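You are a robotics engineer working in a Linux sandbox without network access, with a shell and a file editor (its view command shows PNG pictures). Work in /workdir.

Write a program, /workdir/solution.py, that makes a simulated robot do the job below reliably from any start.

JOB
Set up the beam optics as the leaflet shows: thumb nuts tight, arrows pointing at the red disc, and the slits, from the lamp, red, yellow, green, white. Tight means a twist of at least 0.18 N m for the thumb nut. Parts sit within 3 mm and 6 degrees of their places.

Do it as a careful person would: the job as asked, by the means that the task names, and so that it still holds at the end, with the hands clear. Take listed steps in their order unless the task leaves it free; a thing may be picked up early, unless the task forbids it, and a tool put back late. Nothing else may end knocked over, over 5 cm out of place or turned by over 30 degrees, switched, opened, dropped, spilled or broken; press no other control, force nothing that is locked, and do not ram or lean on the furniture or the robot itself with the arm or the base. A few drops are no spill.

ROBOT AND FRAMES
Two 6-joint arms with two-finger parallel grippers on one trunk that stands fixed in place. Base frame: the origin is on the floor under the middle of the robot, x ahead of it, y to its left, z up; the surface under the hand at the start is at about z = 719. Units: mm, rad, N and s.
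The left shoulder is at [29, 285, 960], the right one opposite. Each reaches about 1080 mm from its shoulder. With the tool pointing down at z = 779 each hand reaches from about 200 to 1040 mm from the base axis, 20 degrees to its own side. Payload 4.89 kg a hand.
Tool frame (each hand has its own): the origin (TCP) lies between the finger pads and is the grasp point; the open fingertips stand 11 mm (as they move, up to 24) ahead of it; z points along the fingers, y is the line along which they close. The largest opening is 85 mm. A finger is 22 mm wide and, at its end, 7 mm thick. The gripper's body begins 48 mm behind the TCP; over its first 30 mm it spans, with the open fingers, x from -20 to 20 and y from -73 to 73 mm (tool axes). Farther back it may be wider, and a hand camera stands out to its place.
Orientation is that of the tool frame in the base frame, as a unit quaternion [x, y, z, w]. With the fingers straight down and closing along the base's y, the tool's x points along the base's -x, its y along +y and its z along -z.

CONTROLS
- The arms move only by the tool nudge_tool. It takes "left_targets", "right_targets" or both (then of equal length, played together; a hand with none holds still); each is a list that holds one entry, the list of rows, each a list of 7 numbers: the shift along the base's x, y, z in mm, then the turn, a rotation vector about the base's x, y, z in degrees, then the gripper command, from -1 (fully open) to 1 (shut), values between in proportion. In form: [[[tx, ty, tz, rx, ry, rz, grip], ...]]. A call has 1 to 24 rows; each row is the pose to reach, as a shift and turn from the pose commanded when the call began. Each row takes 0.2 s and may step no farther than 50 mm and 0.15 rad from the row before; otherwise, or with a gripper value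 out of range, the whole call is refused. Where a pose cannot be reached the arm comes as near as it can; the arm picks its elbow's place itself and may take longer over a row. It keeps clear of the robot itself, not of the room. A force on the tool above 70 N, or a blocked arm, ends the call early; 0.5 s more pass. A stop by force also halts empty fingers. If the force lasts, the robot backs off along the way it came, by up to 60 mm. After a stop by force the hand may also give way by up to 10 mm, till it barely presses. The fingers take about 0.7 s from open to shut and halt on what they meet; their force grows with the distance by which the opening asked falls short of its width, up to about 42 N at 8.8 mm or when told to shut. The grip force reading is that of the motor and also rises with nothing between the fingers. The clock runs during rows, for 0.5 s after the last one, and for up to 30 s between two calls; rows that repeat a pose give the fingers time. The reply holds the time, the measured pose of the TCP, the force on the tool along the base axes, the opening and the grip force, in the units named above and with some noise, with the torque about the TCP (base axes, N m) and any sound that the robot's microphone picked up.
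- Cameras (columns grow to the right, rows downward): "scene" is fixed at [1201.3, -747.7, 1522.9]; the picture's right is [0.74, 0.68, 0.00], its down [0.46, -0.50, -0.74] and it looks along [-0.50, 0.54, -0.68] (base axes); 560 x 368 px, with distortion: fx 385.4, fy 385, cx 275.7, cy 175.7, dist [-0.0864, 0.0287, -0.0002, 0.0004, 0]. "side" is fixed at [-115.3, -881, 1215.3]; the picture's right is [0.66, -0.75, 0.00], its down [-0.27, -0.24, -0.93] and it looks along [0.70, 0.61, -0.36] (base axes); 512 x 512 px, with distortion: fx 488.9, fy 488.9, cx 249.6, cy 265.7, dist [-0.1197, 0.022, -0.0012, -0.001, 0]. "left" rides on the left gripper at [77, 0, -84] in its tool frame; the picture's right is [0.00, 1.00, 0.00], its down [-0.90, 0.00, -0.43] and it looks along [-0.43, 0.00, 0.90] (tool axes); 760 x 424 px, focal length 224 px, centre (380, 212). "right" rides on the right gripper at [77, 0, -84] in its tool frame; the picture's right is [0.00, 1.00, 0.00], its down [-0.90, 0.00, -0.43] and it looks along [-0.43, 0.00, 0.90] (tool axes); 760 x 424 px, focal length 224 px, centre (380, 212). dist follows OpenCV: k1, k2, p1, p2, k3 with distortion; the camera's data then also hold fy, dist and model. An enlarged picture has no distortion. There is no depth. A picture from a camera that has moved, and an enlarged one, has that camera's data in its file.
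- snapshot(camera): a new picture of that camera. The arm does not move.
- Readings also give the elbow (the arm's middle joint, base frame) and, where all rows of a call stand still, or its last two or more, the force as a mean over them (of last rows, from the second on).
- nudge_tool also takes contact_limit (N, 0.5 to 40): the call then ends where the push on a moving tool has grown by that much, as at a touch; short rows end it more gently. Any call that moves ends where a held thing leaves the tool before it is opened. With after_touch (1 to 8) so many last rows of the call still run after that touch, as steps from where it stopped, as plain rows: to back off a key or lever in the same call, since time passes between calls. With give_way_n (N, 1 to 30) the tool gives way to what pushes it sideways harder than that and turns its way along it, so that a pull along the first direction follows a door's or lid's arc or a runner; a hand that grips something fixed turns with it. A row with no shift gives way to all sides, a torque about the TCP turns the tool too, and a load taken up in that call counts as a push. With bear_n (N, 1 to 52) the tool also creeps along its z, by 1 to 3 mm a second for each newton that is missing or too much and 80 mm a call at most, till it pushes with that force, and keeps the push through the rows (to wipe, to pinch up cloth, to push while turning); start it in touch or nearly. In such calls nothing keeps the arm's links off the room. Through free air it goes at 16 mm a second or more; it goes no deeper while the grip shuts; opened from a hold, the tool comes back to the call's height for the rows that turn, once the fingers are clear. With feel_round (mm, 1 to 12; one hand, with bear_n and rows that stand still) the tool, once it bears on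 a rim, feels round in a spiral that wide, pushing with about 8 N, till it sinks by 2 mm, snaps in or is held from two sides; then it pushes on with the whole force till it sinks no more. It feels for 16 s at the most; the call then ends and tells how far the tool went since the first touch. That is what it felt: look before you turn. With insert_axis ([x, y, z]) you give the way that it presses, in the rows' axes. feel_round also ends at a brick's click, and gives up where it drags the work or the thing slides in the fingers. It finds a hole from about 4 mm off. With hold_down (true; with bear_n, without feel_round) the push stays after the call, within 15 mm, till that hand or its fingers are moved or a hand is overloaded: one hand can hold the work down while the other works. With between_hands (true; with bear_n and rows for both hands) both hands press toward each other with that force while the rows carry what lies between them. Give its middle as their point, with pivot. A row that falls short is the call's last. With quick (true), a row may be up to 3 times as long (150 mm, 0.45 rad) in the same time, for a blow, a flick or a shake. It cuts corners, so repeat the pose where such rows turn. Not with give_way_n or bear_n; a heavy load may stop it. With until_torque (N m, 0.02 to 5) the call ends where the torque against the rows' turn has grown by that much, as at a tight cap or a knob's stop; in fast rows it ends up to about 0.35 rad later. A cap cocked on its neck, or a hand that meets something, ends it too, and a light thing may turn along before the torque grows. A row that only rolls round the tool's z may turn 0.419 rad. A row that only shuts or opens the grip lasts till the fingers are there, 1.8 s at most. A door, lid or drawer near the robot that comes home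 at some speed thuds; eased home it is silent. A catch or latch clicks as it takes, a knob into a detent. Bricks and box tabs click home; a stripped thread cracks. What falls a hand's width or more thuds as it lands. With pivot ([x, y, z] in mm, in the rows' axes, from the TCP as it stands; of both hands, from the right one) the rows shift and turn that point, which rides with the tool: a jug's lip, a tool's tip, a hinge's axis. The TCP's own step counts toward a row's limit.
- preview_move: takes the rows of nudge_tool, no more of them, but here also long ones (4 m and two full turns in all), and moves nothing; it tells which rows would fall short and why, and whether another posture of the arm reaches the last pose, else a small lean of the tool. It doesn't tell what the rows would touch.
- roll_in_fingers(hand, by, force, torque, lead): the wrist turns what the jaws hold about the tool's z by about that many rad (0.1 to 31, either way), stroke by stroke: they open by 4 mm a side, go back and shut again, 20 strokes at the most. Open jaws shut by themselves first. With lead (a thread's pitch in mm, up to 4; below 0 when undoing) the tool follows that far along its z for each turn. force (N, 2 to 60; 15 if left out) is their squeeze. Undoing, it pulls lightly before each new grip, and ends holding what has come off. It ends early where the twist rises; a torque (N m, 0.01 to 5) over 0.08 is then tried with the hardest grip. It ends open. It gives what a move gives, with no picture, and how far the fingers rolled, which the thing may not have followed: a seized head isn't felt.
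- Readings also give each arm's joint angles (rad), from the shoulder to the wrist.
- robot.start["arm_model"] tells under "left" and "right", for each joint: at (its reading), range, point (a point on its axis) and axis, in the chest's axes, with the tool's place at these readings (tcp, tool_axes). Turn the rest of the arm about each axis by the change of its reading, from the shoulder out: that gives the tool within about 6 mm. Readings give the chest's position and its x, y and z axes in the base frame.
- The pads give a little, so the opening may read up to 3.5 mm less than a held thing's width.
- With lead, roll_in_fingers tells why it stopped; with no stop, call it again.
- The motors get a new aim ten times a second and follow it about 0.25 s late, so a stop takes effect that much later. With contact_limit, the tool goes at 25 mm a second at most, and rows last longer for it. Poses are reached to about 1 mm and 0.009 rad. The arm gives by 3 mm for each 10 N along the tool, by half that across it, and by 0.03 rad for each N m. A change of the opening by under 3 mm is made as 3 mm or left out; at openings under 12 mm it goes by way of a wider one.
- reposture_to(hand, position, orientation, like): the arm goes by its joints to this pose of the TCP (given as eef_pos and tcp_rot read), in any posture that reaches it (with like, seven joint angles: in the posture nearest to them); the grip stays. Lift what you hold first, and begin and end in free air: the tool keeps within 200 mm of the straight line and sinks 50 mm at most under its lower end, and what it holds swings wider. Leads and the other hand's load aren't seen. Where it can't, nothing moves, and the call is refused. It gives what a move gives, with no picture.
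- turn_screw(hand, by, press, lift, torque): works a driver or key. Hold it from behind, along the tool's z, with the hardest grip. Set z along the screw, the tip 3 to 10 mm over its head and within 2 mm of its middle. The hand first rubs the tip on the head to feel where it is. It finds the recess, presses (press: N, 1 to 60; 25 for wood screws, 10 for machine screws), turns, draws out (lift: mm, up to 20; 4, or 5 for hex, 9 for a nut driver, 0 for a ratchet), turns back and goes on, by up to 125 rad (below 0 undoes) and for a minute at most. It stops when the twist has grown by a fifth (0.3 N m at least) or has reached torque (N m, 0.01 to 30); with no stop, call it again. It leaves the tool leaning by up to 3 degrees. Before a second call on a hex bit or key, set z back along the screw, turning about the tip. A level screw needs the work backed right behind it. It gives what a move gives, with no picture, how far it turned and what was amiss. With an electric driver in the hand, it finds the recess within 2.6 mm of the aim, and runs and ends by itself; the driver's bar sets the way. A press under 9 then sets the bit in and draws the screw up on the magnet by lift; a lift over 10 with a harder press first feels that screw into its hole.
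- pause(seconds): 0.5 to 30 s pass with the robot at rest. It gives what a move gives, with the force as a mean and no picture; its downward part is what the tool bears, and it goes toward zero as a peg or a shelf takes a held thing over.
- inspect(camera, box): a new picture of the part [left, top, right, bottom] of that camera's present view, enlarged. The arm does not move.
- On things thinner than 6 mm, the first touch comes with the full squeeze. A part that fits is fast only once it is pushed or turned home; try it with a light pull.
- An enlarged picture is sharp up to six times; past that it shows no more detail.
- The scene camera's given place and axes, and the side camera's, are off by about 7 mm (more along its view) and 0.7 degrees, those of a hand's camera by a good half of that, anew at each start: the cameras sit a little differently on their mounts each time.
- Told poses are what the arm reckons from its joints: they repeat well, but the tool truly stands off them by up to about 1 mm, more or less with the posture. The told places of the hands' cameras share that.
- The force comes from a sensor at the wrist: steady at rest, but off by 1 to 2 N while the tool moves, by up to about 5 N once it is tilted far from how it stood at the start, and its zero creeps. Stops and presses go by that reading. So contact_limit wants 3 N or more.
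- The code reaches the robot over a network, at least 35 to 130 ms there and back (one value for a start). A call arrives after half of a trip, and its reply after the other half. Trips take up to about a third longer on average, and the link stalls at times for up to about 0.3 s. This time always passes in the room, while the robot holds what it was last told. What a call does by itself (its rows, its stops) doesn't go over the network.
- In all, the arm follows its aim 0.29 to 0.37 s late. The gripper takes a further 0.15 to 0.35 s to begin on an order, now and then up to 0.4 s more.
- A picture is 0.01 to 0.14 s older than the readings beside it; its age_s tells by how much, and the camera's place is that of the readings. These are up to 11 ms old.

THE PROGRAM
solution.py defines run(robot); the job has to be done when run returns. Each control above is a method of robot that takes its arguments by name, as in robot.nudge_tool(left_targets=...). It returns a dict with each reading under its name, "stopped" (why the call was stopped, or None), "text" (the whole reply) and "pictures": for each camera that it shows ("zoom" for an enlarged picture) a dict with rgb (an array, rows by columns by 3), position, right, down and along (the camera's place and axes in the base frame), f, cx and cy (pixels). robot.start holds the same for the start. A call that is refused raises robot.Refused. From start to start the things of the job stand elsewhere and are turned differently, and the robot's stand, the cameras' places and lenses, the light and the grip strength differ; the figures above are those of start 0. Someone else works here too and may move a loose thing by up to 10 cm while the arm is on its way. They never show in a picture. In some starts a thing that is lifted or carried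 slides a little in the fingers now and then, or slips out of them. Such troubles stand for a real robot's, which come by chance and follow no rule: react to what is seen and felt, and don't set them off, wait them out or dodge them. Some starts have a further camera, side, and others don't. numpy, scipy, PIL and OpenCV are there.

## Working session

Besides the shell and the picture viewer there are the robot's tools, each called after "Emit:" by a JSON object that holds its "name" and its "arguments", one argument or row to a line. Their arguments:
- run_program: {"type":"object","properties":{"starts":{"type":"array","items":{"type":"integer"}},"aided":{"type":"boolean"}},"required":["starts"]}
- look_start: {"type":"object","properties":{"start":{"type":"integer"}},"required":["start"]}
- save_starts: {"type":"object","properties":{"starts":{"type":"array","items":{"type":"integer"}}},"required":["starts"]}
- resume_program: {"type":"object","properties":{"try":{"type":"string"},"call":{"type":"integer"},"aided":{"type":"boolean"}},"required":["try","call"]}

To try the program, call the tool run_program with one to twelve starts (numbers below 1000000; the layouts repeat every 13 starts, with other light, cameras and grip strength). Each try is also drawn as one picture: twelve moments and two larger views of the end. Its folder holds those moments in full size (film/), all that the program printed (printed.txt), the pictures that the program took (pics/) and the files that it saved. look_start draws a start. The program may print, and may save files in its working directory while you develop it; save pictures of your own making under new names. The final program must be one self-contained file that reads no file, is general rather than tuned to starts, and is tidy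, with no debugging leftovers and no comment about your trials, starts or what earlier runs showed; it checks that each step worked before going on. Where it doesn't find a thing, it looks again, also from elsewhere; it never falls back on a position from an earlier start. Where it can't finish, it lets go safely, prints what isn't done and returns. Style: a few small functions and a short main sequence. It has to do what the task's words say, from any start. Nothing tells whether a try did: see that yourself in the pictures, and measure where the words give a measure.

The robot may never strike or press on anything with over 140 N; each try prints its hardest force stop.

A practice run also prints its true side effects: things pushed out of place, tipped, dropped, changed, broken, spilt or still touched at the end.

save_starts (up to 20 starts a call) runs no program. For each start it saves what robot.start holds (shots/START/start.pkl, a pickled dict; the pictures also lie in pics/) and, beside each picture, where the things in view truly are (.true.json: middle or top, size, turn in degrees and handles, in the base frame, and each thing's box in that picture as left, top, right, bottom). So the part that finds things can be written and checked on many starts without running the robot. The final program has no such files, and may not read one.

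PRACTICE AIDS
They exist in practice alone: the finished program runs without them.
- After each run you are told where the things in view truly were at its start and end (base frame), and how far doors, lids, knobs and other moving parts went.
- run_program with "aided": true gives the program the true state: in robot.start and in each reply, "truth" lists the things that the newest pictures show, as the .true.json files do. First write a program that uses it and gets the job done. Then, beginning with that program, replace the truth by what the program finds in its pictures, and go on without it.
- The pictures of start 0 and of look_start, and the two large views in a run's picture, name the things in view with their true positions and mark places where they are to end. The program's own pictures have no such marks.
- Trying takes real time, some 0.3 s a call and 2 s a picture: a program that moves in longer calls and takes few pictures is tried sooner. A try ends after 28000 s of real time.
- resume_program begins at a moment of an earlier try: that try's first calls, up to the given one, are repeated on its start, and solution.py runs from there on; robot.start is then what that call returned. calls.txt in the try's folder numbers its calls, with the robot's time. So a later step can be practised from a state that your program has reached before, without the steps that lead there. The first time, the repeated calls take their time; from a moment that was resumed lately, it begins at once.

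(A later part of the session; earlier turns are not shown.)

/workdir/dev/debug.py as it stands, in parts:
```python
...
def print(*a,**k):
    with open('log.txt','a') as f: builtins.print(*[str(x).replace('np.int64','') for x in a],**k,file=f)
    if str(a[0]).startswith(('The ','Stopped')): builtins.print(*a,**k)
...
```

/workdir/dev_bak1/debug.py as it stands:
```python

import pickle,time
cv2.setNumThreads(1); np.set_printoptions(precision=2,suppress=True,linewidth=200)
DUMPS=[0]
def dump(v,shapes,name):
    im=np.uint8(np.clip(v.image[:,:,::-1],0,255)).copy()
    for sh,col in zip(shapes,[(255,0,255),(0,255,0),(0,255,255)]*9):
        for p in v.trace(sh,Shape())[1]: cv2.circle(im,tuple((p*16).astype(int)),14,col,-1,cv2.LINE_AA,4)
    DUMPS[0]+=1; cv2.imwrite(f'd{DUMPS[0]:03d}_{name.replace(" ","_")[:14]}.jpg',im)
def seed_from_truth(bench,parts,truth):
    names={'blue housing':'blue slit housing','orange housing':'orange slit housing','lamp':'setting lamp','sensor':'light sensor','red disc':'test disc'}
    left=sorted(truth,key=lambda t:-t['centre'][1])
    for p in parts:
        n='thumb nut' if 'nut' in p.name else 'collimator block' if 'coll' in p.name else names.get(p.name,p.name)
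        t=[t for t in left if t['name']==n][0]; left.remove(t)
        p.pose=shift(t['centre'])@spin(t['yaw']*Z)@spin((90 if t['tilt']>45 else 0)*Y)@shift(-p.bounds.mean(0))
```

```bash
cd /workdir; cat dev/p6_plan.py dev/p7_skills.py dev/p8_main.py; cat dev/debug.py
```

```text
# ---------------------------------------------------------------- parts and grasps

@dataclass(eq=False)
class Part(Thing):
    """A thing with a seat on a host; it goes down into that by some depth, the last of which may be a thread."""
    host: Thing = None
    seat: np.ndarray = None
    depth: float = 0.0
    thread: float = 0.0

    @cached_property
    def balance(self):
        solids = self.shape.solids
        return np.average([s.corners.mean(0) for s in solids], 0, [ConvexHull(s.corners).volume for s in solids])

    @cached_property
    def grasps(self):
        """Tool poses in the part's frame, the widths that they grip, and how poorly they hold."""
        frames = [spin(yaw * Z) for yaw in range(0, 360, 15 if self.turns == ROUND else 90)]
        frames += [] if self.turns == ROUND else [spin(90 * X), spin(-90 * X)]
        offsets = [0] if self.turns == ROUND else [0, 4, -4, 8, -8, 13, -13, 20, -20, 30, -30]
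        tips = np.array(list(itertools.product(offsets, [0], np.arange(6, 38, 1.5))))
        pad, found = np.array(list(itertools.product(range(-10, 11, 2), [0], range(-35, 0, 2)))), []
        for frame, pitch in itertools.product(frames, range(0, 360, 15)):
            T = shift(self.balance) @ frame @ spin(pitch * Y)
            seen = Shape(self.shape.solids).moved(inv(T))
            low, high = seen.corners().min(0), seen.corners().max(0)
            width, ends = high[1] - low[1], tips + (0, (low[1] + high[1]) / 2, low[2])
            if width > 74:
                continue
            touching = [seen.distance(ends[:, None] + pad + side * (width / 2 - 1) * Y) < 0 for side in (-1, 1)]
            areas = 4 * np.min(np.sum(touching, axis=2), axis=0)
            found += [(T @ shift(end - fingertip(width) * Z), width, 3000 / area + abs(end[0]) / 3)
                      for end, area in zip(ends, areas) if area >= 36]
        return [np.array(column) for column in zip(*found)]

    def goal(self, turn=0):
        return self.host.pose @ self.seat @ spin(turn * Z)

    def distrust(self, grasp):
        """Makes a grasp, and those like it, less likely to be picked again."""
        grasps, _, weakness = self.grasps
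        off = inv(grasp) @ grasps
        weakness += 25 * ((norm(off[:, :3, 3], axis=1) < 10) & (off[:, 2, 2] > 0.98) & (abs(off[:, 1, 1]) > 0.9))


def kit(rail, scale):
    """The parts in the leaflet's order."""
    def part(name, shape, colour, turns, host, x, z, depth, yaw=0, thread=0):
        seat = shift(x * scale, 0, z * scale) @ spin(yaw * Z)
        return Part(name, shape.moved(scale=scale), colour, turns, None, host, seat, depth * scale, thread * scale)
    blue = part("blue housing", housing_shape(), "blue", 1, rail, -STUD_X - HOLE_X, 0, STUD_TOP)
    orange = part("orange housing", housing_shape(), "orange", 1, rail, STUD_X + HOLE_X, 0, STUD_TOP, 180)
    nuts = [part(f"thumb nut of the {housing.name}", nut_shape(), "yellow", ROUND, rail, x, TAB, STUD_TOP - TAB, 0, 8)
            for housing, x in ((blue, -STUD_X), (orange, STUD_X))]
    collimators = [part(f"collimator of the {housing.name}", collimator_shape(), "yellow", 2, housing, POCKET_X, 19.5, 28)
                   for housing in (blue, orange)]
    cards = [part(f"{colour} slit card", card_shape(slit), colour, 2, housing, SLOT_X[slot], 19.5, 28)
             for colour, slit, housing, slot in (("red", 1.9, blue, 0), ("yellow", 0.9, blue, 1),
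                                                 ("white", 3.8, orange, 0), ("green", 0.4, orange, 1))]
    lamp = part("lamp", lamp_shape(), "yellow", 1, rail, -SOCKET_X, 2, 11)
    sensor = part("sensor", lamp_shape(), "teal", 1, rail, SOCKET_X, 2, 11, 180)
    table = part("sample table", table_shape(), "white", ROUND, rail, 0, 1, 11)
    disc = part("red disc", disc_shape(), "red", ROUND, table, 0, 20.5, 4.5)
    return [blue, orange, *nuts, *collimators, *cards, lamp, sensor, table, disc]


Move = namedtuple("Move", "cost arm grasp width goal final")
GAP = 5


def grasp_costs(arm, part, T, terrain, wanted=True):
    """What speaks against each grasp of a part in a pose."""
    grasps, widths, weakness = part.grasps
    tools, costs = T @ grasps, np.full(len(grasps), np.inf)
    lean, ground = np.degrees(np.arccos(np.clip(-tools[:, 2, 2], -1, 1))), part.at(T).corners()[:, 2].min()
    for width in np.unique(widths.round()):
        some = np.flatnonzero((widths.round() == width) & (lean < 62) & wanted)
        lowest = (tools[some, 2, :3] @ hand_shape(width).corners().T).min(1) + tools[some, 2, 3]
        some = some[(lowest > ground + 1.2) & arm.reaches(tools[some]) & arm.reaches(shift(0, 0, 50) @ tools[some])]
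        costs[some] = (weakness[some] + (lean[some] / 10) ** 2 + lean[some] / 5 + abs(arm.roll(tools[some])) / 30
                       + 150 / (np.minimum(*arm.slack(tools[some])) + 10))
        for margin, cost in ((0, np.inf), (2, 60), (4, 15), (8, 5)):
            shut, opened = (terrain.clears(arm, tools[some], width + gaps, margin) for gaps in (0, 2 * GAP))
            costs[some[~(shut & opened)]] += cost
            some = some[np.isfinite(costs[some])]
    return costs


def steadiness(part, T):
    """The least slope of the table at which a part in a pose would tip over."""
    corners = part.at(T).corners() - apply(T, part.balance)
    foot = corners[corners[:, 2] < corners[:, 2].min() + 0.7]
    return (foot @ polygon(1, 0, sides=12).T).max(0).min() / -foot[0, 2]


def first_move(bench, part, stops):
    """The first move of the cheapest way to a part's seat, putting it down in up to two of some poses."""
    terrain, (grasps, widths, _) = bench.terrain(part), part.grasps
    seats = [shift(0, 0, 2) @ part.goal(turn) for turn in range(0, 360, max(30, 360 // part.turns))]
    taking, *placing = ([grasp_costs(arm, part, T, terrain) for arm in bench.arms] for T in [part.pose] + seats + stops)
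    stopping = np.array([0] * len(seats) + [50 + 10 / steadiness(part, T) for T in stops])[:, None, None]
    onward = np.where(stopping, np.inf, 0)
    for _ in range(2):
        onward = np.minimum(onward, stopping + (placing + (placing + onward).min(0)).min((1, 2), keepdims=True))
    costs = placing + onward + taking
    goal, arm, grasp = np.unravel_index(costs.argmin(), costs.shape)
    return Move(costs.min(), bench.arms[arm], grasps[grasp], widths[grasp], (seats + stops)[goal], goal < len(seats))


def plan(bench, part):
    """The next move for a part: to its seat if that is easy, or else maybe to a free spot first."""
    move = first_move(bench, part, [])
    if move.cost > 200:
        print(f"  direct {move.cost:.0f}")  # DEBUG
        move = first_move(bench, part, [T for T in resting(part, free_spot(bench), 30) if steadiness(part, T) > 0.15])
    if np.isinf(move.cost):
        raise Trouble("no way to grip it was found")
    return move


def best_stroke(bench, nut):
    """The arm and the grasp that turn a nut best, and by how many degrees at a time."""
    terrain, (grasps, widths, _), strokes = bench.terrain(nut), nut.grasps, []
    for arm in bench.arms:
        worst = np.zeros(len(grasps))
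        for turn in range(0, 181, 15):
            worst = np.maximum(worst, grasp_costs(arm, nut, nut.goal(-turn), terrain, np.isfinite(worst)))
            strokes.append((worst.min() + 9000 / turn if turn else np.inf, arm, worst.argmin(), turn))
    cost, arm, grasp, turn = min(strokes, key=first)
    if np.isinf(cost):
        raise Trouble("no way to turn it was found")
    return arm, grasps[grasp], widths[grasp], turn


# ---------------------------------------------------------------- handling

TIGHT = 0.22


def seated(bench, part, views, height):
    """Whether some views show a part in its seat, or no more than some height over it."""
    if norm(part.middle() - part.middle(part.goal())) > 20:
        return False
    track(bench, part.host, views)
    off, axes = part.middle() - part.middle(part.goal()), (inv(part.goal()) @ part.pose)[:3]
    print("  seated?", off.round(1), round(angle(axes[:, 2], Z), 1), HOST)  # DEBUG
    return (norm(off[:2]) < 2.8 and off[2] < 2.6 + height and angle(axes[:, 2], Z) < 5.5
            and (part.turns > 1 or angle(axes[:, 0], X) < 5.5))


def squeeze(arm, width):
    if abs(arm.grip(width - 10) + 1 - width) > 3.5:
        print("  opening", arm.read("opening"), "for", round(width, 1))  # DEBUG
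        raise Trouble("the fingers did not close on it")


def take(bench, part, move):
    """Grips a part and lifts it, after a last look from just above."""
    arm, across = move.arm, (part.pose @ move.grasp)[:3, 1]
    above = shift((np.ptp(part.at().corners()[:, 2]) / 2 + 30) * unit(Z - across[2] * across))
    arm.asked = move.width + 2 * GAP
    bench.go(arm, above @ part.pose @ move.grasp)
    seen = polished(part, part.pose, [arm.picture(part.middle(), part.radius + 10)], bench.others(part), ON_TABLE)
    print(f"  take {arm.name} {'' if move.final else 'STAGE '}cost {move.cost:.0f} w {move.width:.0f} lean {angle((part.pose @ move.grasp)[:3, 2], -Z):.0f}/{angle((move.goal @ move.grasp)[:3, 2], -Z):.0f} like {seen.likeness:.2f}", (part.middle(seen.pose) - part.middle()).round(1))  # DEBUG
    if seen.likeness < 0.4:
        raise Trouble("it was no longer there")
    part.pose, grasp = seen.pose, seen.pose @ move.grasp
    arm.move(above @ grasp)
    if arm.move(grasp, 3, contact_limit=4):
        short = arm.pose()[2, 3] - grasp[2, 3]
        print("  touched", round(short, 1), arm.read("contact_force"))  # DEBUG
        if short > 4:
            raise Trouble("the fingers met something")
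        arm.move(shift(0, 0, short + 2) @ grasp)
    squeeze(arm, move.width)
    arm.load = part
    arm.move(shift(0, 0, 25) @ arm.pose(), 7)


def in_hand(arm, view):
    """The pose of the load, which may have slid or swivelled between the pads."""
    part, tool, matches = arm.load, arm.pose(), []
    axes = np.kron(np.eye(2), tool[:3, :3])
    pinch = apply(tool, (fingertip(arm.read("opening")) - 6) * Z)
    for drop, swivel in itertools.product((0, 5, 10, -5), sorted(range(-42, 43, 7), key=abs)):
        slid = shift(0, 0, -drop) @ spin(swivel * tool[:3, 1], pinch) @ part.pose
        T = fit(part.shape, slid, [view], (3, 3, 2, 2, 1.5, 1, 0.7), stiffness=axes @ BETWEEN_PADS @ axes.T)
        found, count = support(part.at(T), [view], Shape())
        matches.append(Match(found - (0.5 if drop or swivel else 0.4) * count, found / (count + 20), T))
    best = max(matches, key=first)
    print(f"  in hand {best.likeness:.2f}{'' if best is matches[0] else ' SLID'}", (best.pose - part.pose)[:3, 3].round(1), turn_between(part.pose, best.pose).round(1), end=" ")  # DEBUG
    if best.likeness < 0.3:
        raise Trouble("it was not seen in the fingers")
    return best.pose


def align(bench, arm, seat):
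    """Holds the load just over a seat on its host, going by pictures that show them both."""
    part = arm.load
    for _ in range(3):
        start, view = arm.pose(), arm.picture(part.middle() - 15 * Z, part.radius + 25)
        record("align", bench, part, [view], arm)  # DEBUG
        part.pose = in_hand(arm, view)
        track(bench, part.host, [view])
        print("host", HOST)  # DEBUG
        dump(view, [part.at(), part.host.at()], part.name)  # DEBUG
        over = arm.bringing(shift(0, 0, part.depth + 5) @ part.host.pose @ seat)
        if not bench.terrain(part).clears(arm, shift(0, 0, -10) @ over[None], arm.read("opening"), 0):
            raise Trouble("it has turned too far in the fingers")
        arm.move(over, 6)
        if norm((arm.pose() - start)[:3, 3]) < 1.5:
            break


def insert(bench, arm, goal):
    """Lowers the load into its seat, and feels round for the way in if it lands on the rim."""
    part = arm.load
    seat, over = inv(part.host.pose) @ goal, shift(0, 0, part.depth + 20) @ goal
    bench.go(arm, arm.bringing(over))
    for _ in range(3):
        align(bench, arm, seat)
        entered = part.goal()[2, 3] + max(part.thread + 3.2, part.depth - 8)
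        arm.move(arm.bringing(shift(0, 0, -6) @ part.host.pose @ seat), 1.8, contact_limit=6)
        print("  down", (part.pose - part.goal())[:3, 3].round(1))  # DEBUG
        if part.pose[2, 3] > entered:
            arm.play([arm.pose()] * 3, bear_n=9, feel_round=4, insert_axis=[0, 0, -1])
            print("  FEEL", (part.pose - part.goal())[:3, 3].round(1))  # DEBUG
        if part.pose[2, 3] < entered + 1:
            return
        arm.move(shift(0, 0, over[2, 3] - part.pose[2, 3]) @ arm.pose(), 5)
    raise Trouble("it did not go in")


def set_down(bench, arm, tool):
    bench.go(arm, shift(0, 0, 35) @ tool)
    arm.move(shift(0, 0, -8) @ tool, 2, contact_limit=4)


def let_go(arm, width):
    arm.load = None
    arm.grip(width + 2 * GAP)
    arm.move(shift(0, 0, 40) @ arm.pose(), 8)


def carry(bench, part, move):
    """Makes a planned move. A part that can't be brought to its goal is put back."""
    arm, origin = move.arm, part.pose
    try:
        take(bench, part, move)
        if move.final:
            insert(bench, arm, move.goal)
        else:
            set_down(bench, arm, move.goal @ move.grasp)
    except Trouble:
        part.distrust(move.grasp)
        if arm.load:
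            set_down(bench, arm, origin @ move.grasp)
        raise
    finally:
        if not arm.load:
            part.pose = placed(part.pose, [*part.pose[:2, 3], origin[2, 3]])
        let_go(arm, move.width)


def twist_held(arm, axis, slack):
    """Turns a gripped nut on in small steps. Gives the most torque that it stood with the hand at rest."""
    torques = []
    while len(torques) < 8 and max(torques, default=0) < 1.5 * TIGHT:
        arm.play([spin(-4 * Z, axis) @ arm.pose()] * 2)
        torques.append(arm.read("moment")[2] - slack)
    print("  torques", np.round(torques, 2))  # DEBUG
    return max(torques)


def tighten(bench, nut):
    """Runs a nut down its stud stroke by stroke, until it takes a good deal more than the twist asked for."""
    arm, grasp, width, stroke = best_stroke(bench, nut)
    start, axis = nut.goal() @ grasp, nut.goal()[:3, 3]
    print(f"  stroke {arm.name} {stroke} lean {angle(start[:3, 2], -Z):.0f}")  # DEBUG
    arm.asked = width + 2 * GAP
    bench.go(arm, shift(0, 0, 40) @ start)
    try:
        if arm.move(start, 3, contact_limit=5):
            raise Trouble("the fingers met something")
        for _ in range(3600 // stroke):
            slack = arm.read("moment")[2]
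            squeeze(arm, width)
            rows = [shift(0, 0, -turn / 240) @ spin(-turn * Z, axis) @ start for turn in np.arange(7.5, stroke + 1, 7.5)]
            snug = arm.play(rows, until_torque=0.14)
            STROKES.append(((axis - nut.goal()[:3, 3])[:2].round(1).tolist(), arm.read("contact_force"), arm.read("moment")[2], bool(snug)))  # DEBUG
            if snug and twist_held(arm, axis, slack) > TIGHT:
                print("  tight after", _ * stroke, (axis - nut.goal()[:3, 3]).round(1))  # DEBUG
                nut.pose = nut.goal()
                return
            strained = np.array(arm.read("contact_force"))
            arm.grip(width + 2 * GAP)
            toward_stud = 0.06 * (strained - arm.read("contact_force")) * (1, 1, 0)
            start, axis = shift(toward_stud) @ start, axis + toward_stud
            reached = np.argmin([norm(turn_between(arm.pose(), T)) for T in rows])
            arm.play(rows[reached::-2] + [start] * 2, quick=True)
        raise Trouble("it did not get tight")
    finally:
        let_go(arm, width)


# ---------------------------------------------------------------- the job

def get_bearings(bench):
    """Finds the rail, the leaflet and the loose things. Gives the parts in the leaflet's order."""
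    bench.rail = calibrate(bench, find_rail(bench))
    parts, spare = kit(bench.rail, bench.scale), Thing("spare card", card_shape(1).moved(scale=bench.scale), "purple", 2)
    bench.things = [bench.rail, find_leaflet(bench), spare, *parts]
    survey(bench)
    return parts


def install(bench, part):
    """Moves a part until it is seen in its seat, and tightens it if it is a nut."""
    print(part.name, bench.link.state["clock"], round(time.process_time()))  # DEBUG
    loose = part.thread
    for _ in range(10):
        try:
            if not seated(bench, part, locate(bench, part), loose):
                loose = part.thread
                carry(bench, part, plan(bench, part))
            elif loose:
                tighten(bench, part)
                loose = 0
            else:
                part.pose = part.goal()
                bench.fitted.append(part)
                return
        except Trouble as trouble:
            print(f"The {part.name}: {trouble}.")
    raise Trouble(f"the {part.name} could not be fitted")


def run(robot):
    bench, parts = Bench(robot), []
    BENCH[:] = [bench]  # DEBUG
    try:
        parts = get_bearings(bench)
        for part in parts:
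            install(bench, part)
        print("The beam optics are set up.")
    except Trouble as trouble:
        left = ", ".join(part.name for part in parts if part not in bench.fitted)
        print(f"Stopped, as {trouble}. Not done: {left or 'everything'}.")
    for arm in bench.arms:
        bench.park(arm)

import pickle,time,builtins
cv2.setNumThreads(1); np.set_printoptions(precision=2,suppress=True,linewidth=200)
DUMPS=[0]; HOST=[]; STROKES=[]; BENCH=[]
def print(*a,**k):
    with open('log.txt','a') as f: builtins.print(*[str(x).replace('np.int64','') for x in a],**k,file=f)
    if str(a[0]).startswith(('The ','Stopped')): builtins.print(*a,**k)
def overlay(v,shapes):
    im=np.uint8(np.clip(v.image[:,:,::-1],0,255)).copy()
    for sh,col in zip(shapes,[(255,0,255),(0,255,0),(0,255,255)]*9):
        for p in v.trace(sh,Shape())[1]: cv2.circle(im,tuple((p*16).astype(int)),14,col,-1,cv2.LINE_AA,4)
    return im
def dump(v,shapes,name,mask=None):
    im=overlay(v,shapes)
    if mask is not None: im[~mask]//=2
    DUMPS[0]+=1; cv2.imwrite(f'd{DUMPS[0]:03d}_{name.replace(" ","_")[:14]}.jpg',im)
def keep(part,match,views):
    if not views: return
    im=np.hstack([overlay(v,[] if match.pose is None else [part.at(match.pose)])[:,168:592] for v in views])
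    DUMPS[0]+=1; cv2.imwrite(f'd{DUMPS[0]:03d}_ex_{part.name.replace(" ","_")[:14]}.jpg',im)
def describe(part,T):
    return f'd{DUMPS[0]+1}'+('' if T is None else f' {part.middle(T).round()} tilt {angle(T[:3,2],Z):.0f}')
def finish():
    b=BENCH[0]
    pickle.dump(dict(strokes=STROKES,scale=b.scale,level=b.level,rail=b.rail.pose,mounts=[a.mount for a in b.arms],white=[a.white for a in b.arms],poses={t.name:t.pose for t in b.things}),open('state.pkl','wb'))
    pickle.dump((RECORDS,CALLS),open('records.pkl','wb'))
RECORDS=[]; CALLS=[]
def record(kind,bench,part,views,arm=None):
    RECORDS.append(dict(kind=kind,d=DUMPS[0]+1,call=len(CALLS),part=part.name,poses={t.name:t.pose for t in bench.things},fitted=[p.name for p in bench.fitted],
      views=[(v.pose,v.f,v.centre,[s.corners for s in v.hand.solids]) for v in views],tool=arm and arm.pose()))
_run=run
def run(robot):
    t0=time.time()
    try: _run(robot)
    finally: finish(); print('  real',round(time.time()-t0),'cpu',round(time.process_time()))
```

```bash
cd /workdir; cat dev/rec.py dev/brief.py dev/ed.py dev/mont.py
```

```text
"""offline access to a run's records"""
import glob,json,pickle,sys,time
for _f in sorted(glob.glob('/workdir/dev/p[0-9]_*.py')):
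    exec(compile(''.join(l if '# DEBUG' not in l else '\n' for l in open(_f)),_f,'exec'))
np.set_printoptions(precision=2,suppress=True,linewidth=200); cv2.setNumThreads(1)
class FR:
    Refused=KeyError
    start=pickle.load(open(sorted(glob.glob('/workdir/shots/*/start.pkl'))[0],'rb'))
class Run:
    def __init__(s,tag):
        s.dir=glob.glob(f'/workdir/runs/{tag}')[0]; s.st=pickle.load(open(s.dir+'/state.pkl','rb')); s.recs,s.calls=pickle.load(open(s.dir+'/records.pkl','rb'))
        b=s.bench=Bench(FR); b.scale,b.level=s.st['scale'],s.st['level']
        b.rail=Thing('rail',rail_shape().moved(scale=b.scale),'dark',2,s.st['rail']); s.parts={p.name:p for p in kit(b.rail,b.scale)}
        b.things=[b.rail,Thing('leaflet',leaflet_shape().moved(scale=b.scale),'white'),Thing('spare card',card_shape(1).moved(scale=b.scale),'purple',2),*s.parts.values()]
        for a,m,w in zip(b.arms,s.st['mounts'],s.st['white']): a.mount,a.white=m,w
        s.pics=[(f[:-5],json.load(open(f))) for f in sorted(glob.glob(s.dir+'/pics/*zoom.json'),key=lambda f:int(f.split('/')[-1].split('_')[0]))]
    def view(s,v,call):
        pose,f,c,hand=v; n=sum(k[0]=='inspect' for k in s.calls[:call])
        _,name,a=min(((abs(camera_pose(j)@a.mount-pose).max(),name,a) for name,j in s.pics[max(0,n-4):n][::-1] for a in s.bench.arms),key=first)
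        assert _<.3,_
        return View(cv2.GaussianBlur(np.float32(cv2.imread(name+'.png')[:,:,::-1]/a.white),(0,0),.8),pose,f,c,Shape([Solid(h) for h in hand]))
    def at(s,r):
        if isinstance(r,int): r=[x for x in s.recs if x['d']==r][-1]
        for t in s.bench.things: t.pose=r['poses'][t.name]
        s.bench.fitted=[s.parts[n] for n in r['fitted']]; s.r=r
        return s.bench,s.parts[r['part']],[s.view(v,r['call']) for v in r['views']]
def draw(v,shapes,cover=Shape()):
    im=np.uint8(np.clip(v.image[:,:,::-1],0,255)).copy()
    for sh,col in zip(shapes,[(255,0,255),(0,255,0),(0,255,255)]*9):
        for p in v.trace(sh,cover)[1]: cv2.circle(im,tuple((p*16).astype(int)),14,col,-1,cv2.LINE_AA,4)
    return im
def drawsup(v,shape,cover):
    im=np.uint8(np.clip(v.image[:,:,::-1],0,255)).copy(); P,N=v.matches(shape,.8,cover); ok=N.any(1)&(abs(((P-v.eye)*N).sum(1))<.8)
    for p,o in zip(v.pixels(P),ok): cv2.circle(im,tuple((p*16).astype(int)),18,(0,255,0) if o else (255,0,255),-1,cv2.LINE_AA,4)
    return im
def mont(ims,cols,out='/tmp/m.png',sc=1):
    h=max(i.shape[0] for i in ims); w=max(i.shape[1] for i in ims); M=np.zeros((-(-len(ims)//cols)*h,cols*w,3),np.uint8)
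    for k,i in enumerate(ims): M[k//cols*h:][:i.shape[0],k%cols*w:k%cols*w+i.shape[1]]=i if i.ndim==3 else i[...,None]
    cv2.imwrite(out,cv2.resize(M,None,fx=sc,fy=sc,interpolation=cv2.INTER_AREA))
def relief(b,part,views):
    spot=np.append(part.middle()[:2],b.level); b.relief[:]=0; b.note(ridges(views,spot,part.radius+50,b.others()))
    flat=views[0].flattened(shift(spot+10*Z),90,.5); g=flat.at_height(np.indices(flat.image.shape[:2]).T,b.level+10); h=b.terrain(part).heights[cells(g)]-b.level
    im=draw(flat,[part.at()]); col=cv2.applyColorMap(np.uint8(np.clip(h*8,0,255)),cv2.COLORMAP_JET); im[h>1]=col[h>1]; return im,h
"""condensed logs: only unusual lines"""
import sys,re,glob
def nums(s): return [float(x) for x in re.findall(r'-?\d+\.?\d*',s)]
for d in sorted(x for a in sys.argv[1:] for x in glob.glob(f'/workdir/runs/{a}*')):
    print('==',d.split('/')[-1]); out=[]
    for l in open(d+'/log.txt'):
        l=re.sub(r' +',' ',l.rstrip()).replace('[ ','[').replace(' ]',']')
        if not l.startswith(' '):
            if l.startswith(('The','Stop')): out.append('!! '+l)
            else: out.append('\n'+re.sub('thumb | of the| housing(?<=of the blue housing)| slit| card','',l).rsplit(' ',1)[0].split('.')[0]+':')
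            continue
        l=l.strip(); n=nums(l)
        if l.startswith('examine') and n[0]>=.68: continue
        if l.startswith('take'):
            if n[4]>.65 and max(map(abs,n[5:]))<2: l=f"{l.split()[1][0].upper()}{'s' if 'STAGE' in l else ''}{n[0]:.0f}({n[2]:.0f}/{n[3]:.0f})"
        if l.startswith('in hand') and 'SLID' not in l and 'host' in l and n[0]>.5 and max(map(abs,n[1:7]))<2.2 and n[7]>.6*n[8] and max(map(abs,n[9:]))<2.2: continue
        if l.startswith('down'): l=f'v{n[2]:.0f}'
        if l.startswith('seated') and max(map(abs,n[:2]))<1.6 and (abs(n[2])<1.8 or 6<n[2]<9) and n[3]<3.5 and n[4]>.6*n[5] and max(map(abs,n[6:]))<2.2: l='ok'
        if l.startswith('torques'): l=f'T{max(n)}'
        out.append(l)
    print(' | '.join(out).replace(' | \n','\n').replace(': |',':'))
def sub(f,a,b,n=1):
    f='/workdir/dev/'+f; s=open(f).read(); assert s.count(a)>=1,(f,a); assert n!=1 or s.count(a)==1,(f,a,s.count(a)); open(f,'w').write(s.replace(a,b))
def between(f,a,b,new):
    f='/workdir/dev/'+f; s=open(f).read(); i=s.index(a); j=s.index(b,i) if b else len(s); open(f,'w').write(s[:i]+new+s[j:])
import sys,cv2,numpy as np
out=sys.argv[1]; cols=int(sys.argv[2]); sc=float(sys.argv[3]); fs=sys.argv[4:]
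ims=[cv2.imread(f) for f in fs]
h=max(i.shape[0] for i in ims); w=max(i.shape[1] for i in ims)
rows=-(-len(ims)//cols)
M=np.zeros((rows*h,cols*w,3),np.uint8)
for k,(i,f) in enumerate(zip(ims,fs)):
    i=i.copy(); cv2.putText(i,'/'.join(f.split('/')[-3:])[-40:],(5,18),0,0.55,(255,0,255),2)
    M[k//cols*h:k//cols*h+i.shape[0],k%cols*w:k%cols*w+i.shape[1]]=i
cv2.imwrite(out,cv2.resize(M,None,fx=sc,fy=sc,interpolation=cv2.INTER_AREA))
```

```bash
cd /workdir; python dev/brief.py 018_start55 018_start61 018_start62 | cut -c1-700
```

```text
== 018_start55
sweep spare card 0.54 d1 [707. -602. 750.] tilt 11
blue housing 147: L21(0/0) | v1 | ok
orange housing 247: R19(11/0) | v1 | ok
nut blue 310: R49(2/0) | v7 | ok | stroke right 180 lean 0 | T0.25 | tight after 2520 [-1.6 1.3 0.] | ok
nut orange housing 582: R47(0/0) | v7 | ok | stroke right 180 lean 0 | T0.26 | tight after 2520 [0.5 1.5 0.] | ok
collimator blue 859: L18(0/0) | v2 | ok
collimator orange housing 921: R15(1/0) | v1 | ok
red 979: R137(60/30) | v-1 | ok
yellow 1038: R154(31/60) | v0 | ok
white 1111: R143(61/30) | v14 | examine 0.49 d40 [815. -211. 738.] tilt 90 | examine 0.40 d41 [815. -162. 733.] tilt 88 | sweep white slit card 0.47 d42 [730. -393. 762.] tilt 114 | sweep spare card 0.62 d42 [707. -598. 752.] tilt 3 | sweep white slit card 0.41 d42 [629. 28. 774.] tilt 16 | !! The white slit card: it was not found. | sweep spare card 0.61 d42 [707. -599. 752.] tilt 5 | sweep white slit card 0.50 d42 [728. -409. 745.] tilt 108 | examine 0.41 d42 [728. -409. 746.] tilt 107 | !! The white slit card: it was not found. | examine 0.48 d43 [745. -417. 742.] tilt 169 | examine 0.48 d44 [745. -417. 744.] tilt 169 | sweep white slit card 0.61 d45 [647. -619. 766.] tilt 7 | examine 0.4
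== 018_start61

blue housing 142: L14(0/0) | v1 | ok
orange housing 224: R23(0/0) | v1 | ok
nut blue 287: L42(1/0) | v15 | FEEL [-0.1 -0.6 6.7] | ok | stroke left 180 lean 0 | T0.26 | tight after 2520 [0. -0.2 0.] | ok
nut orange housing 560: L43(1/0) | v7 | ok | stroke left 180 lean 0 | T0.05 | T0.28 | tight after 2520 [0.8 1.2 0.] | ok
collimator blue 828: L15(0/0) | v24 | FEEL [0.2 -0.4 0.3] | ok
collimator orange housing 878: R30(15/15) | v25 | FEEL [-0.2 -0.1 0.3] | ok
red 938: direct inf | Rs306(1/0) | L139(60/30) | v0 | ok
yellow 1062: L141(60/30) | v-0 | ok
white 1132: direct 320 | Rs252(1/0) | L139(60/30) | v-0 | ok
green 1250: L140(45/45) | v2 | ok
lamp 1323: L16(0/0) | v-1 | ok
sensor 1381: R21(0/0) | v-0 | ok
sample table 1446: R100(46/45) | v9 | FEEL [2.6 1.2 -1.1] | ok
red disc 1521: direct inf | !! The red disc: no way to grip it was found. | direct inf | !! The red disc: no way to grip it was found. | direct inf | !! The red disc: no way to grip it was found. | direct inf | !! The red disc: no way to grip it was found. | direct inf | !! The red disc: no way to grip it was found. | direct inf | !! The red disc: no way to grip it was found. | direct inf | !! The red disc: no way to grip it was found. | direct inf | !! The red disc: no way to grip it was found. | direct inf | !! The red disc: no way to grip it was found. | direct inf | !! The red disc: no way to grip it was found. | !! Stopped, as the red disc could not be fitted. Not done: red disc. | real
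== 018_start62

blue housing 165: L16(0/0) | in hand 0.89 SLID [0.1 0.2 -5.1] [0.7 0.1 -0.] host [52, 53, [0.2, 0.0, -0.0], -0.0] | v2 | ok
orange housing 256: R27(0/0) | v1 | ok
nut blue 328: take left cost 51 w 26 lean 14/15 like 0.82 [0.1 2.5 -0.] | v8 | ok | stroke left 180 lean 0 | T0.37 | tight after 2160 [0.1 0.4 0.] | ok
nut orange housing 573: L50(14/15) | in hand 0.75 [0.2 -0. 0.3] [-0. -0. 0.] host [347, 382, [0.3, 2.2, -0.0], -0.0] | v7 | ok | stroke left 150 lean 15 | T0.32 | tight after 2250 [0.2 -0.1 0.] | ok
collimator blue 833: L32(15/15) | in hand 0.68 SLID [0.1 0.3 -4.1] [-0.1 1.2 -0.] host [289, 301, [-0.4, -2.0, 0.1], -0.1] | v-1 | ok
collimator orange housing 903: L47(15/15) | v1 | seated? [-0. -0.2 -0.3] 0.2 [1053, 1126, [-0.4, -2.3, 0.1], -0.0]
red 970: direct inf | Rs268(15/15) | L134(60/30) | v5 | ok
yellow 1095: direct inf | Rs295(30/30) | L126(61/30) | v2 | ok
white 1226: R166(60/30) | v27 | FEEL [0.1 0.7 0.3] | ok
green 1292: R173(46/45) | in hand 0.77 SLID [0.3 -4.5 -10.4] [-6.6 -0.4 0.] host [130, 136, [-0.4, -0.0, -0.0], -0.1] | v18 | examine 0.36 d47 [913. 7. 738.] tilt 89 | sweep green slit card 0.00 d48 | sweep green slit card 0.00 d48 | !! The green slit card: it was not found. | sweep green slit card 0.00 d48 | !! The green slit card: it was not found. | sweep green slit card 0.00 d48 | !! The green slit card: it was not found. | sweep green slit card 0.00 d48 | !! The green slit card: it was not found. | sweep green slit card 0.00 d48 | !! The green slit card: it was not found. | sweep green slit card 0.00 d48 | !! The green slit card: it was not found. | sweep green slit card 0.00 d48 | !! T
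```

```bash
cd /workdir; ls runs/018_start55/d03[6-9]* runs/018_start55/d04[0-1]* runs/018_start62/d04[3-8]*; python dev/mont.py /tmp/a.png 1 0.9 runs/018_start55/d039* runs/018_start55/d040*; python dev/mont.py /tmp/b.png 1 0.8 runs/018_start62/d045* runs/018_start62/d046* runs/018_start62/d047*; grep -n -A8 "^white" runs/018_start55/log.txt | cut -c1-200;  grep -n -A8 "^green" runs/018_start62/log.txt | cut -c1-200
```

```text
runs/018_start55/d036_ex_yellow_slit_ca.jpg
runs/018_start55/d037_ex_white_slit_car.jpg
runs/018_start55/d038_white_slit_car.jpg
runs/018_start55/d039_white_slit_car.jpg
runs/018_start55/d040_ex_white_slit_car.jpg
runs/018_start55/d041_ex_white_slit_car.jpg
runs/018_start62/d043_ex_green_slit_car.jpg
runs/018_start62/d044_green_slit_car.jpg
runs/018_start62/d045_green_slit_car.jpg
runs/018_start62/d046_green_slit_car.jpg
runs/018_start62/d047_ex_green_slit_car.jpg
78:white slit card 1111.1 170
79-  examine 0.91 d37 [ 829. -572.  726.] tilt 91
80-  take right cost 143 w 28 lean 61/30 like 0.84 [ 0.8 -0.5  0. ]
81-  in hand 0.77 [ 0.1  0.1 -0. ] [ 0.1 -0.   0. ] host [204, 208, [0.2, 1.4, -0.0], 0.0]
82-  in hand 0.78 [-0.1  0.2 -0. ] [ 0.2 -0.   0. ] host [216, 218, [-0.0, 0.1, 0.0], 0.0]
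83-  down [-0.2 -0.7 13.9]
84-  examine 0.49 d40 [ 815. -211.  738.] tilt 90
85-  examine 0.40 d41 [ 815. -162.  733.] tilt 88
86-  sweep white slit card 0.47 d42 [ 730. -393.  762.] tilt 114
90:green slit card 1292.8 223
91-  examine 0.91 d43 [ 823. -454.  727.] tilt 91
92-  take right cost 173 w 31 lean 46/45 like 0.76 [-0.4 -0.7 -0. ]
93-  in hand 0.68 [-0.   0.1 -0. ] [0.5 0.  0. ] host [169, 175, [-0.2, -0.3, -0.0], -0.1]
94-  in hand 0.77 SLID [  0.3  -4.5 -10.4] [-6.6 -0.4  0. ] host [130, 136, [-0.4, -0.0, -0.0], -0.1]
95-  in hand 0.71 [ 0.1 -1.7 -0.1] [-1.9 -0.1  0. ] host [148, 156, [0.4, -0.0, 0.0], -0.1]
96-  down [-0.1 -0.1 18.1]
97-  examine 0.36 d47 [913.   7. 738.] tilt 89
98-  sweep green slit card 0.00 d48
```

View /tmp/a.png

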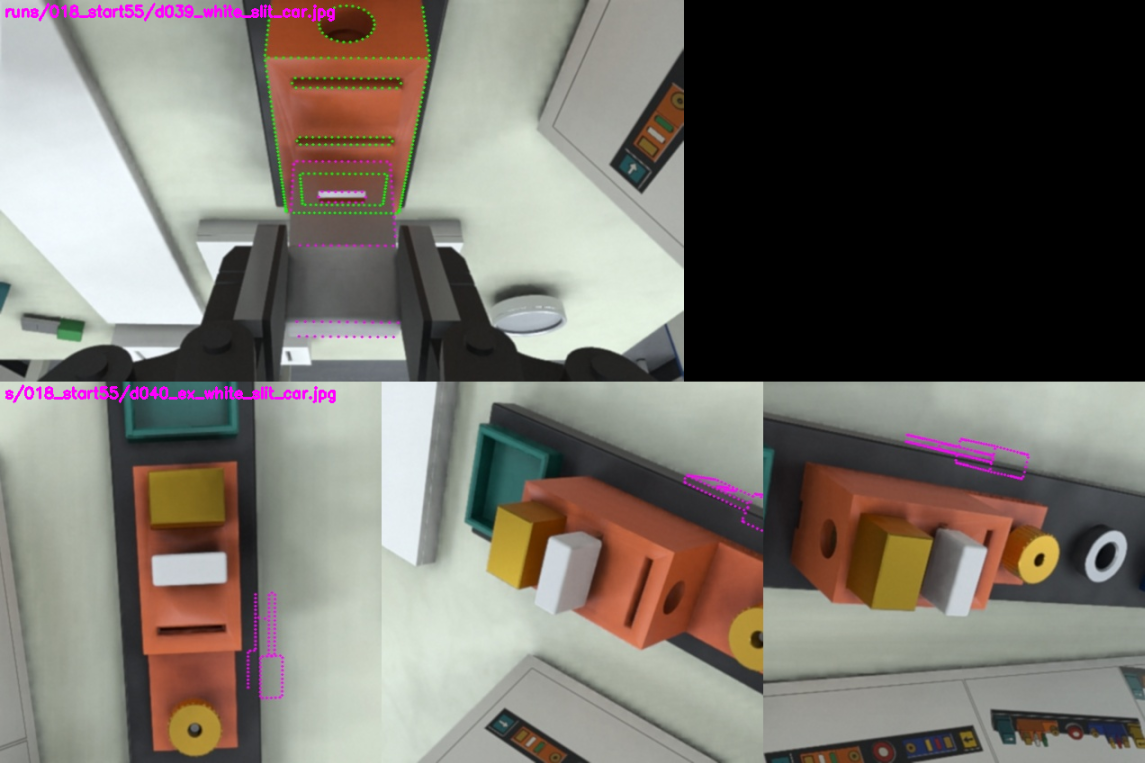

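View /tmp/b.png

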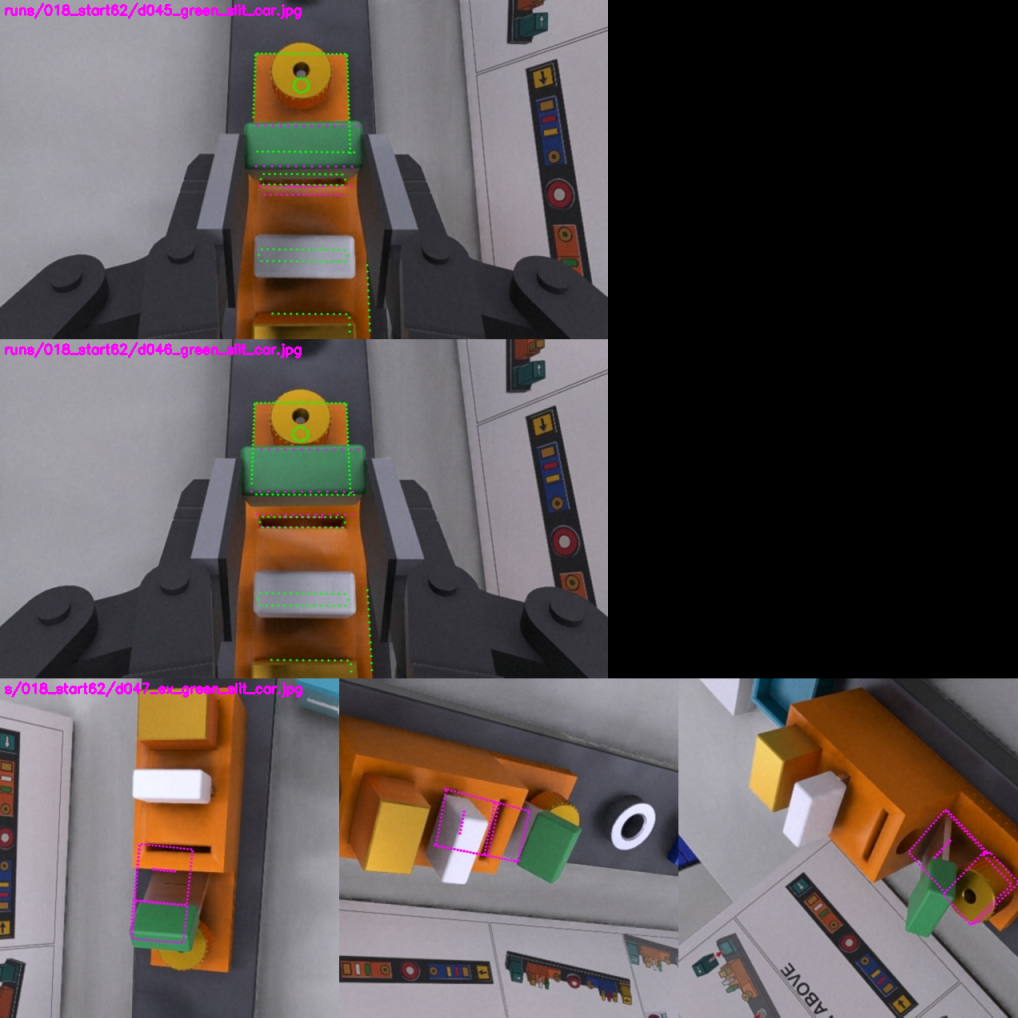

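```bash
cd /workdir; grep -h -B1 "SLID" runs/01[678]*/log.txt | grep -v "^--" | sed 's/  */ /g' | cut -c1-80 | paste - - | head -30; echo; grep -B2 -A5 "lost" runs/01[678]*/log.txt | sed 's/  */ /g; s/runs.018_start//; s/.log.txt//' | cut -c1-130; python - <<'E'
import re,glob,collections
S=collections.defaultdict(list)
for f in glob.glob('runs/01[578]*/log.txt'):
    for l in open(f):
        if not l.startswith((' ','The','Stop')): n=' '.join(l.split()[:2])
        elif l.strip().startswith('examine'): S[n].append(float(l.split()[1]))
for k,v in S.items(): print(k,sorted(v)[:14 if 'white' not in k else 40])
E
```

```text
 FEEL [ 2.2 1.2 22.1]	 in hand 0.47 SLID [-0.5 -8.7 3.3] [-9.2 0.6 0. ] host [202, 211, [0.1, 0.5, 0.1
 in hand 0.43 [-0. 0. 0.7] [-0.1 0. -0. ] host [214, 230, [-0.1, -0.5, 0.0], 0.0	 in hand 0.36 SLID [0. 0. 5.1] [-0. 0. -0.] host [233, 242, [0.3, 0.2, 0.0], 0.0
 take right cost 117 w 31 lean 30/60 like 0.85 [ 0.7 0.4 -0. ]	 in hand 0.68 SLID [-1.2 -3.7 1.2] [-3.8 0.3 -0. ] host [79, 79, [-0.2, -0.2, 0.
 take right cost 35 w 27 lean 1/0 like 0.84 [0.3 0.1 0. ]	 in hand 0.76 SLID [ -0.2 0.4 -10.2] [-0. -0. -0.] host [403, 428, [0.4, -1.0, 0
 take right cost 126 w 32 lean 45/45 like 0.83 [2.4 1.3 0. ]	 in hand 0.72 SLID [0.1 1.3 4.7] [-0.7 0. -0. ] host [182, 195, [-0.1, 0.3, -0.0
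 take left cost 16 w 46 lean 0/0 like 0.94 [ 0.1 0.5 -0. ]	 in hand 0.89 SLID [ 0.1 0.2 -5.1] [ 0.7 0.1 -0. ] host [52, 53, [0.2, 0.0, -0.0
 take left cost 32 w 21 lean 15/15 like 0.88 [1.4 1.5 0. ]	 in hand 0.68 SLID [ 0.1 0.3 -4.1] [-0.1 1.2 -0. ] host [289, 301, [-0.4, -2.0, 
 in hand 0.68 [-0. 0.1 -0. ] [0.5 0. 0. ] host [169, 175, [-0.2, -0.3, -0.0], -0	 in hand 0.77 SLID [ 0.3 -4.5 -10.4] [-6.6 -0.4 0. ] host [130, 136, [-0.4, -0.0
 take right cost 30 w 47 lean 21/0 like 0.91 [-0.2 0. 0. ]	 in hand 0.89 SLID [ 0.2 -1.7 -7.2] [-2.1 -0.2 0. ] host [123, 150, [-0.4, -0.1,
 take right cost 71 w 61 lean 31/30 like 0.87 [0.1 0.1 0. ]	 in hand 0.68 SLID [ -1.2 -0.4 -12.4] [ 0.1 -0.1 0. ] host [499, 592, [0.3, 0.2,

54- direct inf
54- take right STAGE cost 250 w 31 lean 16/15 like 0.82 [-0.2 0.1 0. ]
54: lost stopped in row 4 (right hand): the held thing left the tool; the commanded pose is now the measured one 21.1 20.833933899
54-The red slit card: it slipped out of the fingers.
54- examine 0.91 d35 [ 459. -269. 718.] tilt 89
54- direct inf
54- take right STAGE cost 252 w 31 lean 1/0 like 0.86 [0.1 0.1 0. ]
54- examine 0.91 d37 [390. -50. 717.] tilt 91
--
64- examine 0.92 d5 [ 698. -343. 749.] tilt 9
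64- take right cost 21 w 47 lean 9/0 like 0.92 [ 0.1 -0.2 -0. ]
64: lost stopped in row 5 (right hand): the held thing left the tool; the commanded pose is now the measured one 37.2 37.210623068
64-The orange housing: it slipped out of the fingers.
64- examine 0.00 d6 [ 730. -293. 751.] tilt 8
64- sweep orange housing 0.86 d7 [ 698. -373. 744.] tilt 20
64- examine 0.91 d7 [ 698. -373. 745.] tilt 21
64- take right cost 30 w 47 lean 21/0 like 0.91 [-0.2 0. 0. ]
--
64- examine 0.89 d37 [555. 10. 719.] tilt 90
64- take left cost 124 w 32 lean 45/45 like 0.82 [-0.6 0. -0. ]
64: lost stopped in row 20 (left hand): the held thing left the tool; the commanded pose is now the measured one 22.0 22.189061183
64-The yellow slit card: it slipped out of the fingers.
64- examine 0.00 d38 [771. 167. 743.] tilt 33
64- sweep yellow slit card 0.74 d39 [675. 369. 725.] tilt 77
64- examine 0.91 d39 [675. 368. 730.] tilt 90
64- take left cost 125 w 32 lean 60/30 like 0.84 [-0.2 -0.1 0. ]
--
64- examine 0.88 d44 [ 625. -479. 719.] tilt 91
64- take right cost 168 w 32 lean 61/30 like 0.83 [-0.3 -0. -0. ]
64: lost stopped in row 4 (right hand): the held thing left the tool; the commanded pose is now the measured one 22.4 22.189061183
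64-The white slit card: it slipped out of the fingers.
64- examine 0.90 d45 [ 622. -473. 719.] tilt 91
64- direct 219
64- take right cost 219 w 32 lean 61/30 like 0.84 [-0.1 -0.2 0. ]
64- in hand 0.78 [-0.1 -0.1 0.2] [-0.4 -0. -0. ] host [207, 212, [-0.3, 0.2, 0.1], -0.0]
blue housing [0.84, 0.85, 0.85, 0.86, 0.87, 0.87, 0.88, 0.88, 0.88, 0.89, 0.89, 0.89, 0.89, 0.89]
orange housing [0.0, 0.76, 0.83, 0.84, 0.85, 0.85, 0.87, 0.88, 0.89, 0.89, 0.9, 0.9, 0.91, 0.91]
thumb nut [0.83, 0.83, 0.85, 0.85, 0.86, 0.87, 0.87, 0.87, 0.87, 0.87, 0.88, 0.88, 0.88, 0.88]
collimator of [0.68, 0.7, 0.72, 0.75, 0.76, 0.77, 0.78, 0.78, 0.78, 0.78, 0.8, 0.81, 0.82, 0.83]
red slit [0.0, 0.74, 0.75, 0.75, 0.77, 0.79, 0.8, 0.8, 0.8, 0.8, 0.81, 0.81, 0.82, 0.82]
yellow slit [0.0, 0.68, 0.72, 0.75, 0.76, 0.77, 0.78, 0.78, 0.8, 0.8, 0.81, 0.81, 0.82, 0.82]
white slit [0.4, 0.41, 0.44, 0.47, 0.47, 0.48, 0.48, 0.48, 0.49, 0.49, 0.49, 0.5, 0.6, 0.79, 0.79, 0.79, 0.8, 0.81, 0.81, 0.81, 0.81, 0.81, 0.81, 0.82, 0.82, 0.83, 0.83, 0.83, 0.85, 0.86, 0.87, 0.88, 0.88, 0.88, 0.88, 0.88, 0.88, 0.89, 0.89, 0.9]
green slit [0.36, 0.71, 0.72, 0.79, 0.79, 0.8, 0.81, 0.81, 0.81, 0.82, 0.82, 0.83, 0.84, 0.85]
lamp 1607.9 [0.91, 0.94]
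sensor 1670.1 [0.83, 0.93]
sample table [0.83, 0.84, 0.87, 0.87, 0.87, 0.88, 0.88, 0.89, 0.9, 0.91, 0.91, 0.91, 0.91, 0.92]
red disc [0.0, 0.78, 0.79, 0.81, 0.85, 0.86, 0.87, 0.88, 0.9, 0.9, 0.9, 0.9, 0.91, 0.91]
lamp 1446.0 [0.91, 0.94]
sensor 1509.1 [0.9, 0.9]
lamp 1204.1 [0.89, 0.93]
sensor 1269.8 [0.91, 0.94]
lamp 1396.3 [0.87, 0.9]
sensor 1455.7 [0.9, 0.93]
lamp 1553.6 [0.93, 0.95]
sensor 1615.1 [0.88, 0.91]
lamp 1653.6 [0.93, 0.95]
sensor 1712.5 [0.82, 0.88]
lamp 1541.5 [0.91, 0.92]
sensor 1589.9 [0.78, 0.91]
lamp 1387.6 [0.88, 0.95]
sensor 1448.0 [0.88, 0.91]
lamp 1323.3 [0.86, 0.9]
sensor 1381.7 [0.91, 0.94]
lamp 1324.7 [0.83, 0.88]
sensor 1386.5 [0.88, 0.89]
lamp 1307.2 [0.89, 0.93]
sensor 1360.5 [0.9, 0.92]
lamp 1528.2 [0.92, 0.93]
sensor 1589.3 [0.9, 0.93]
```

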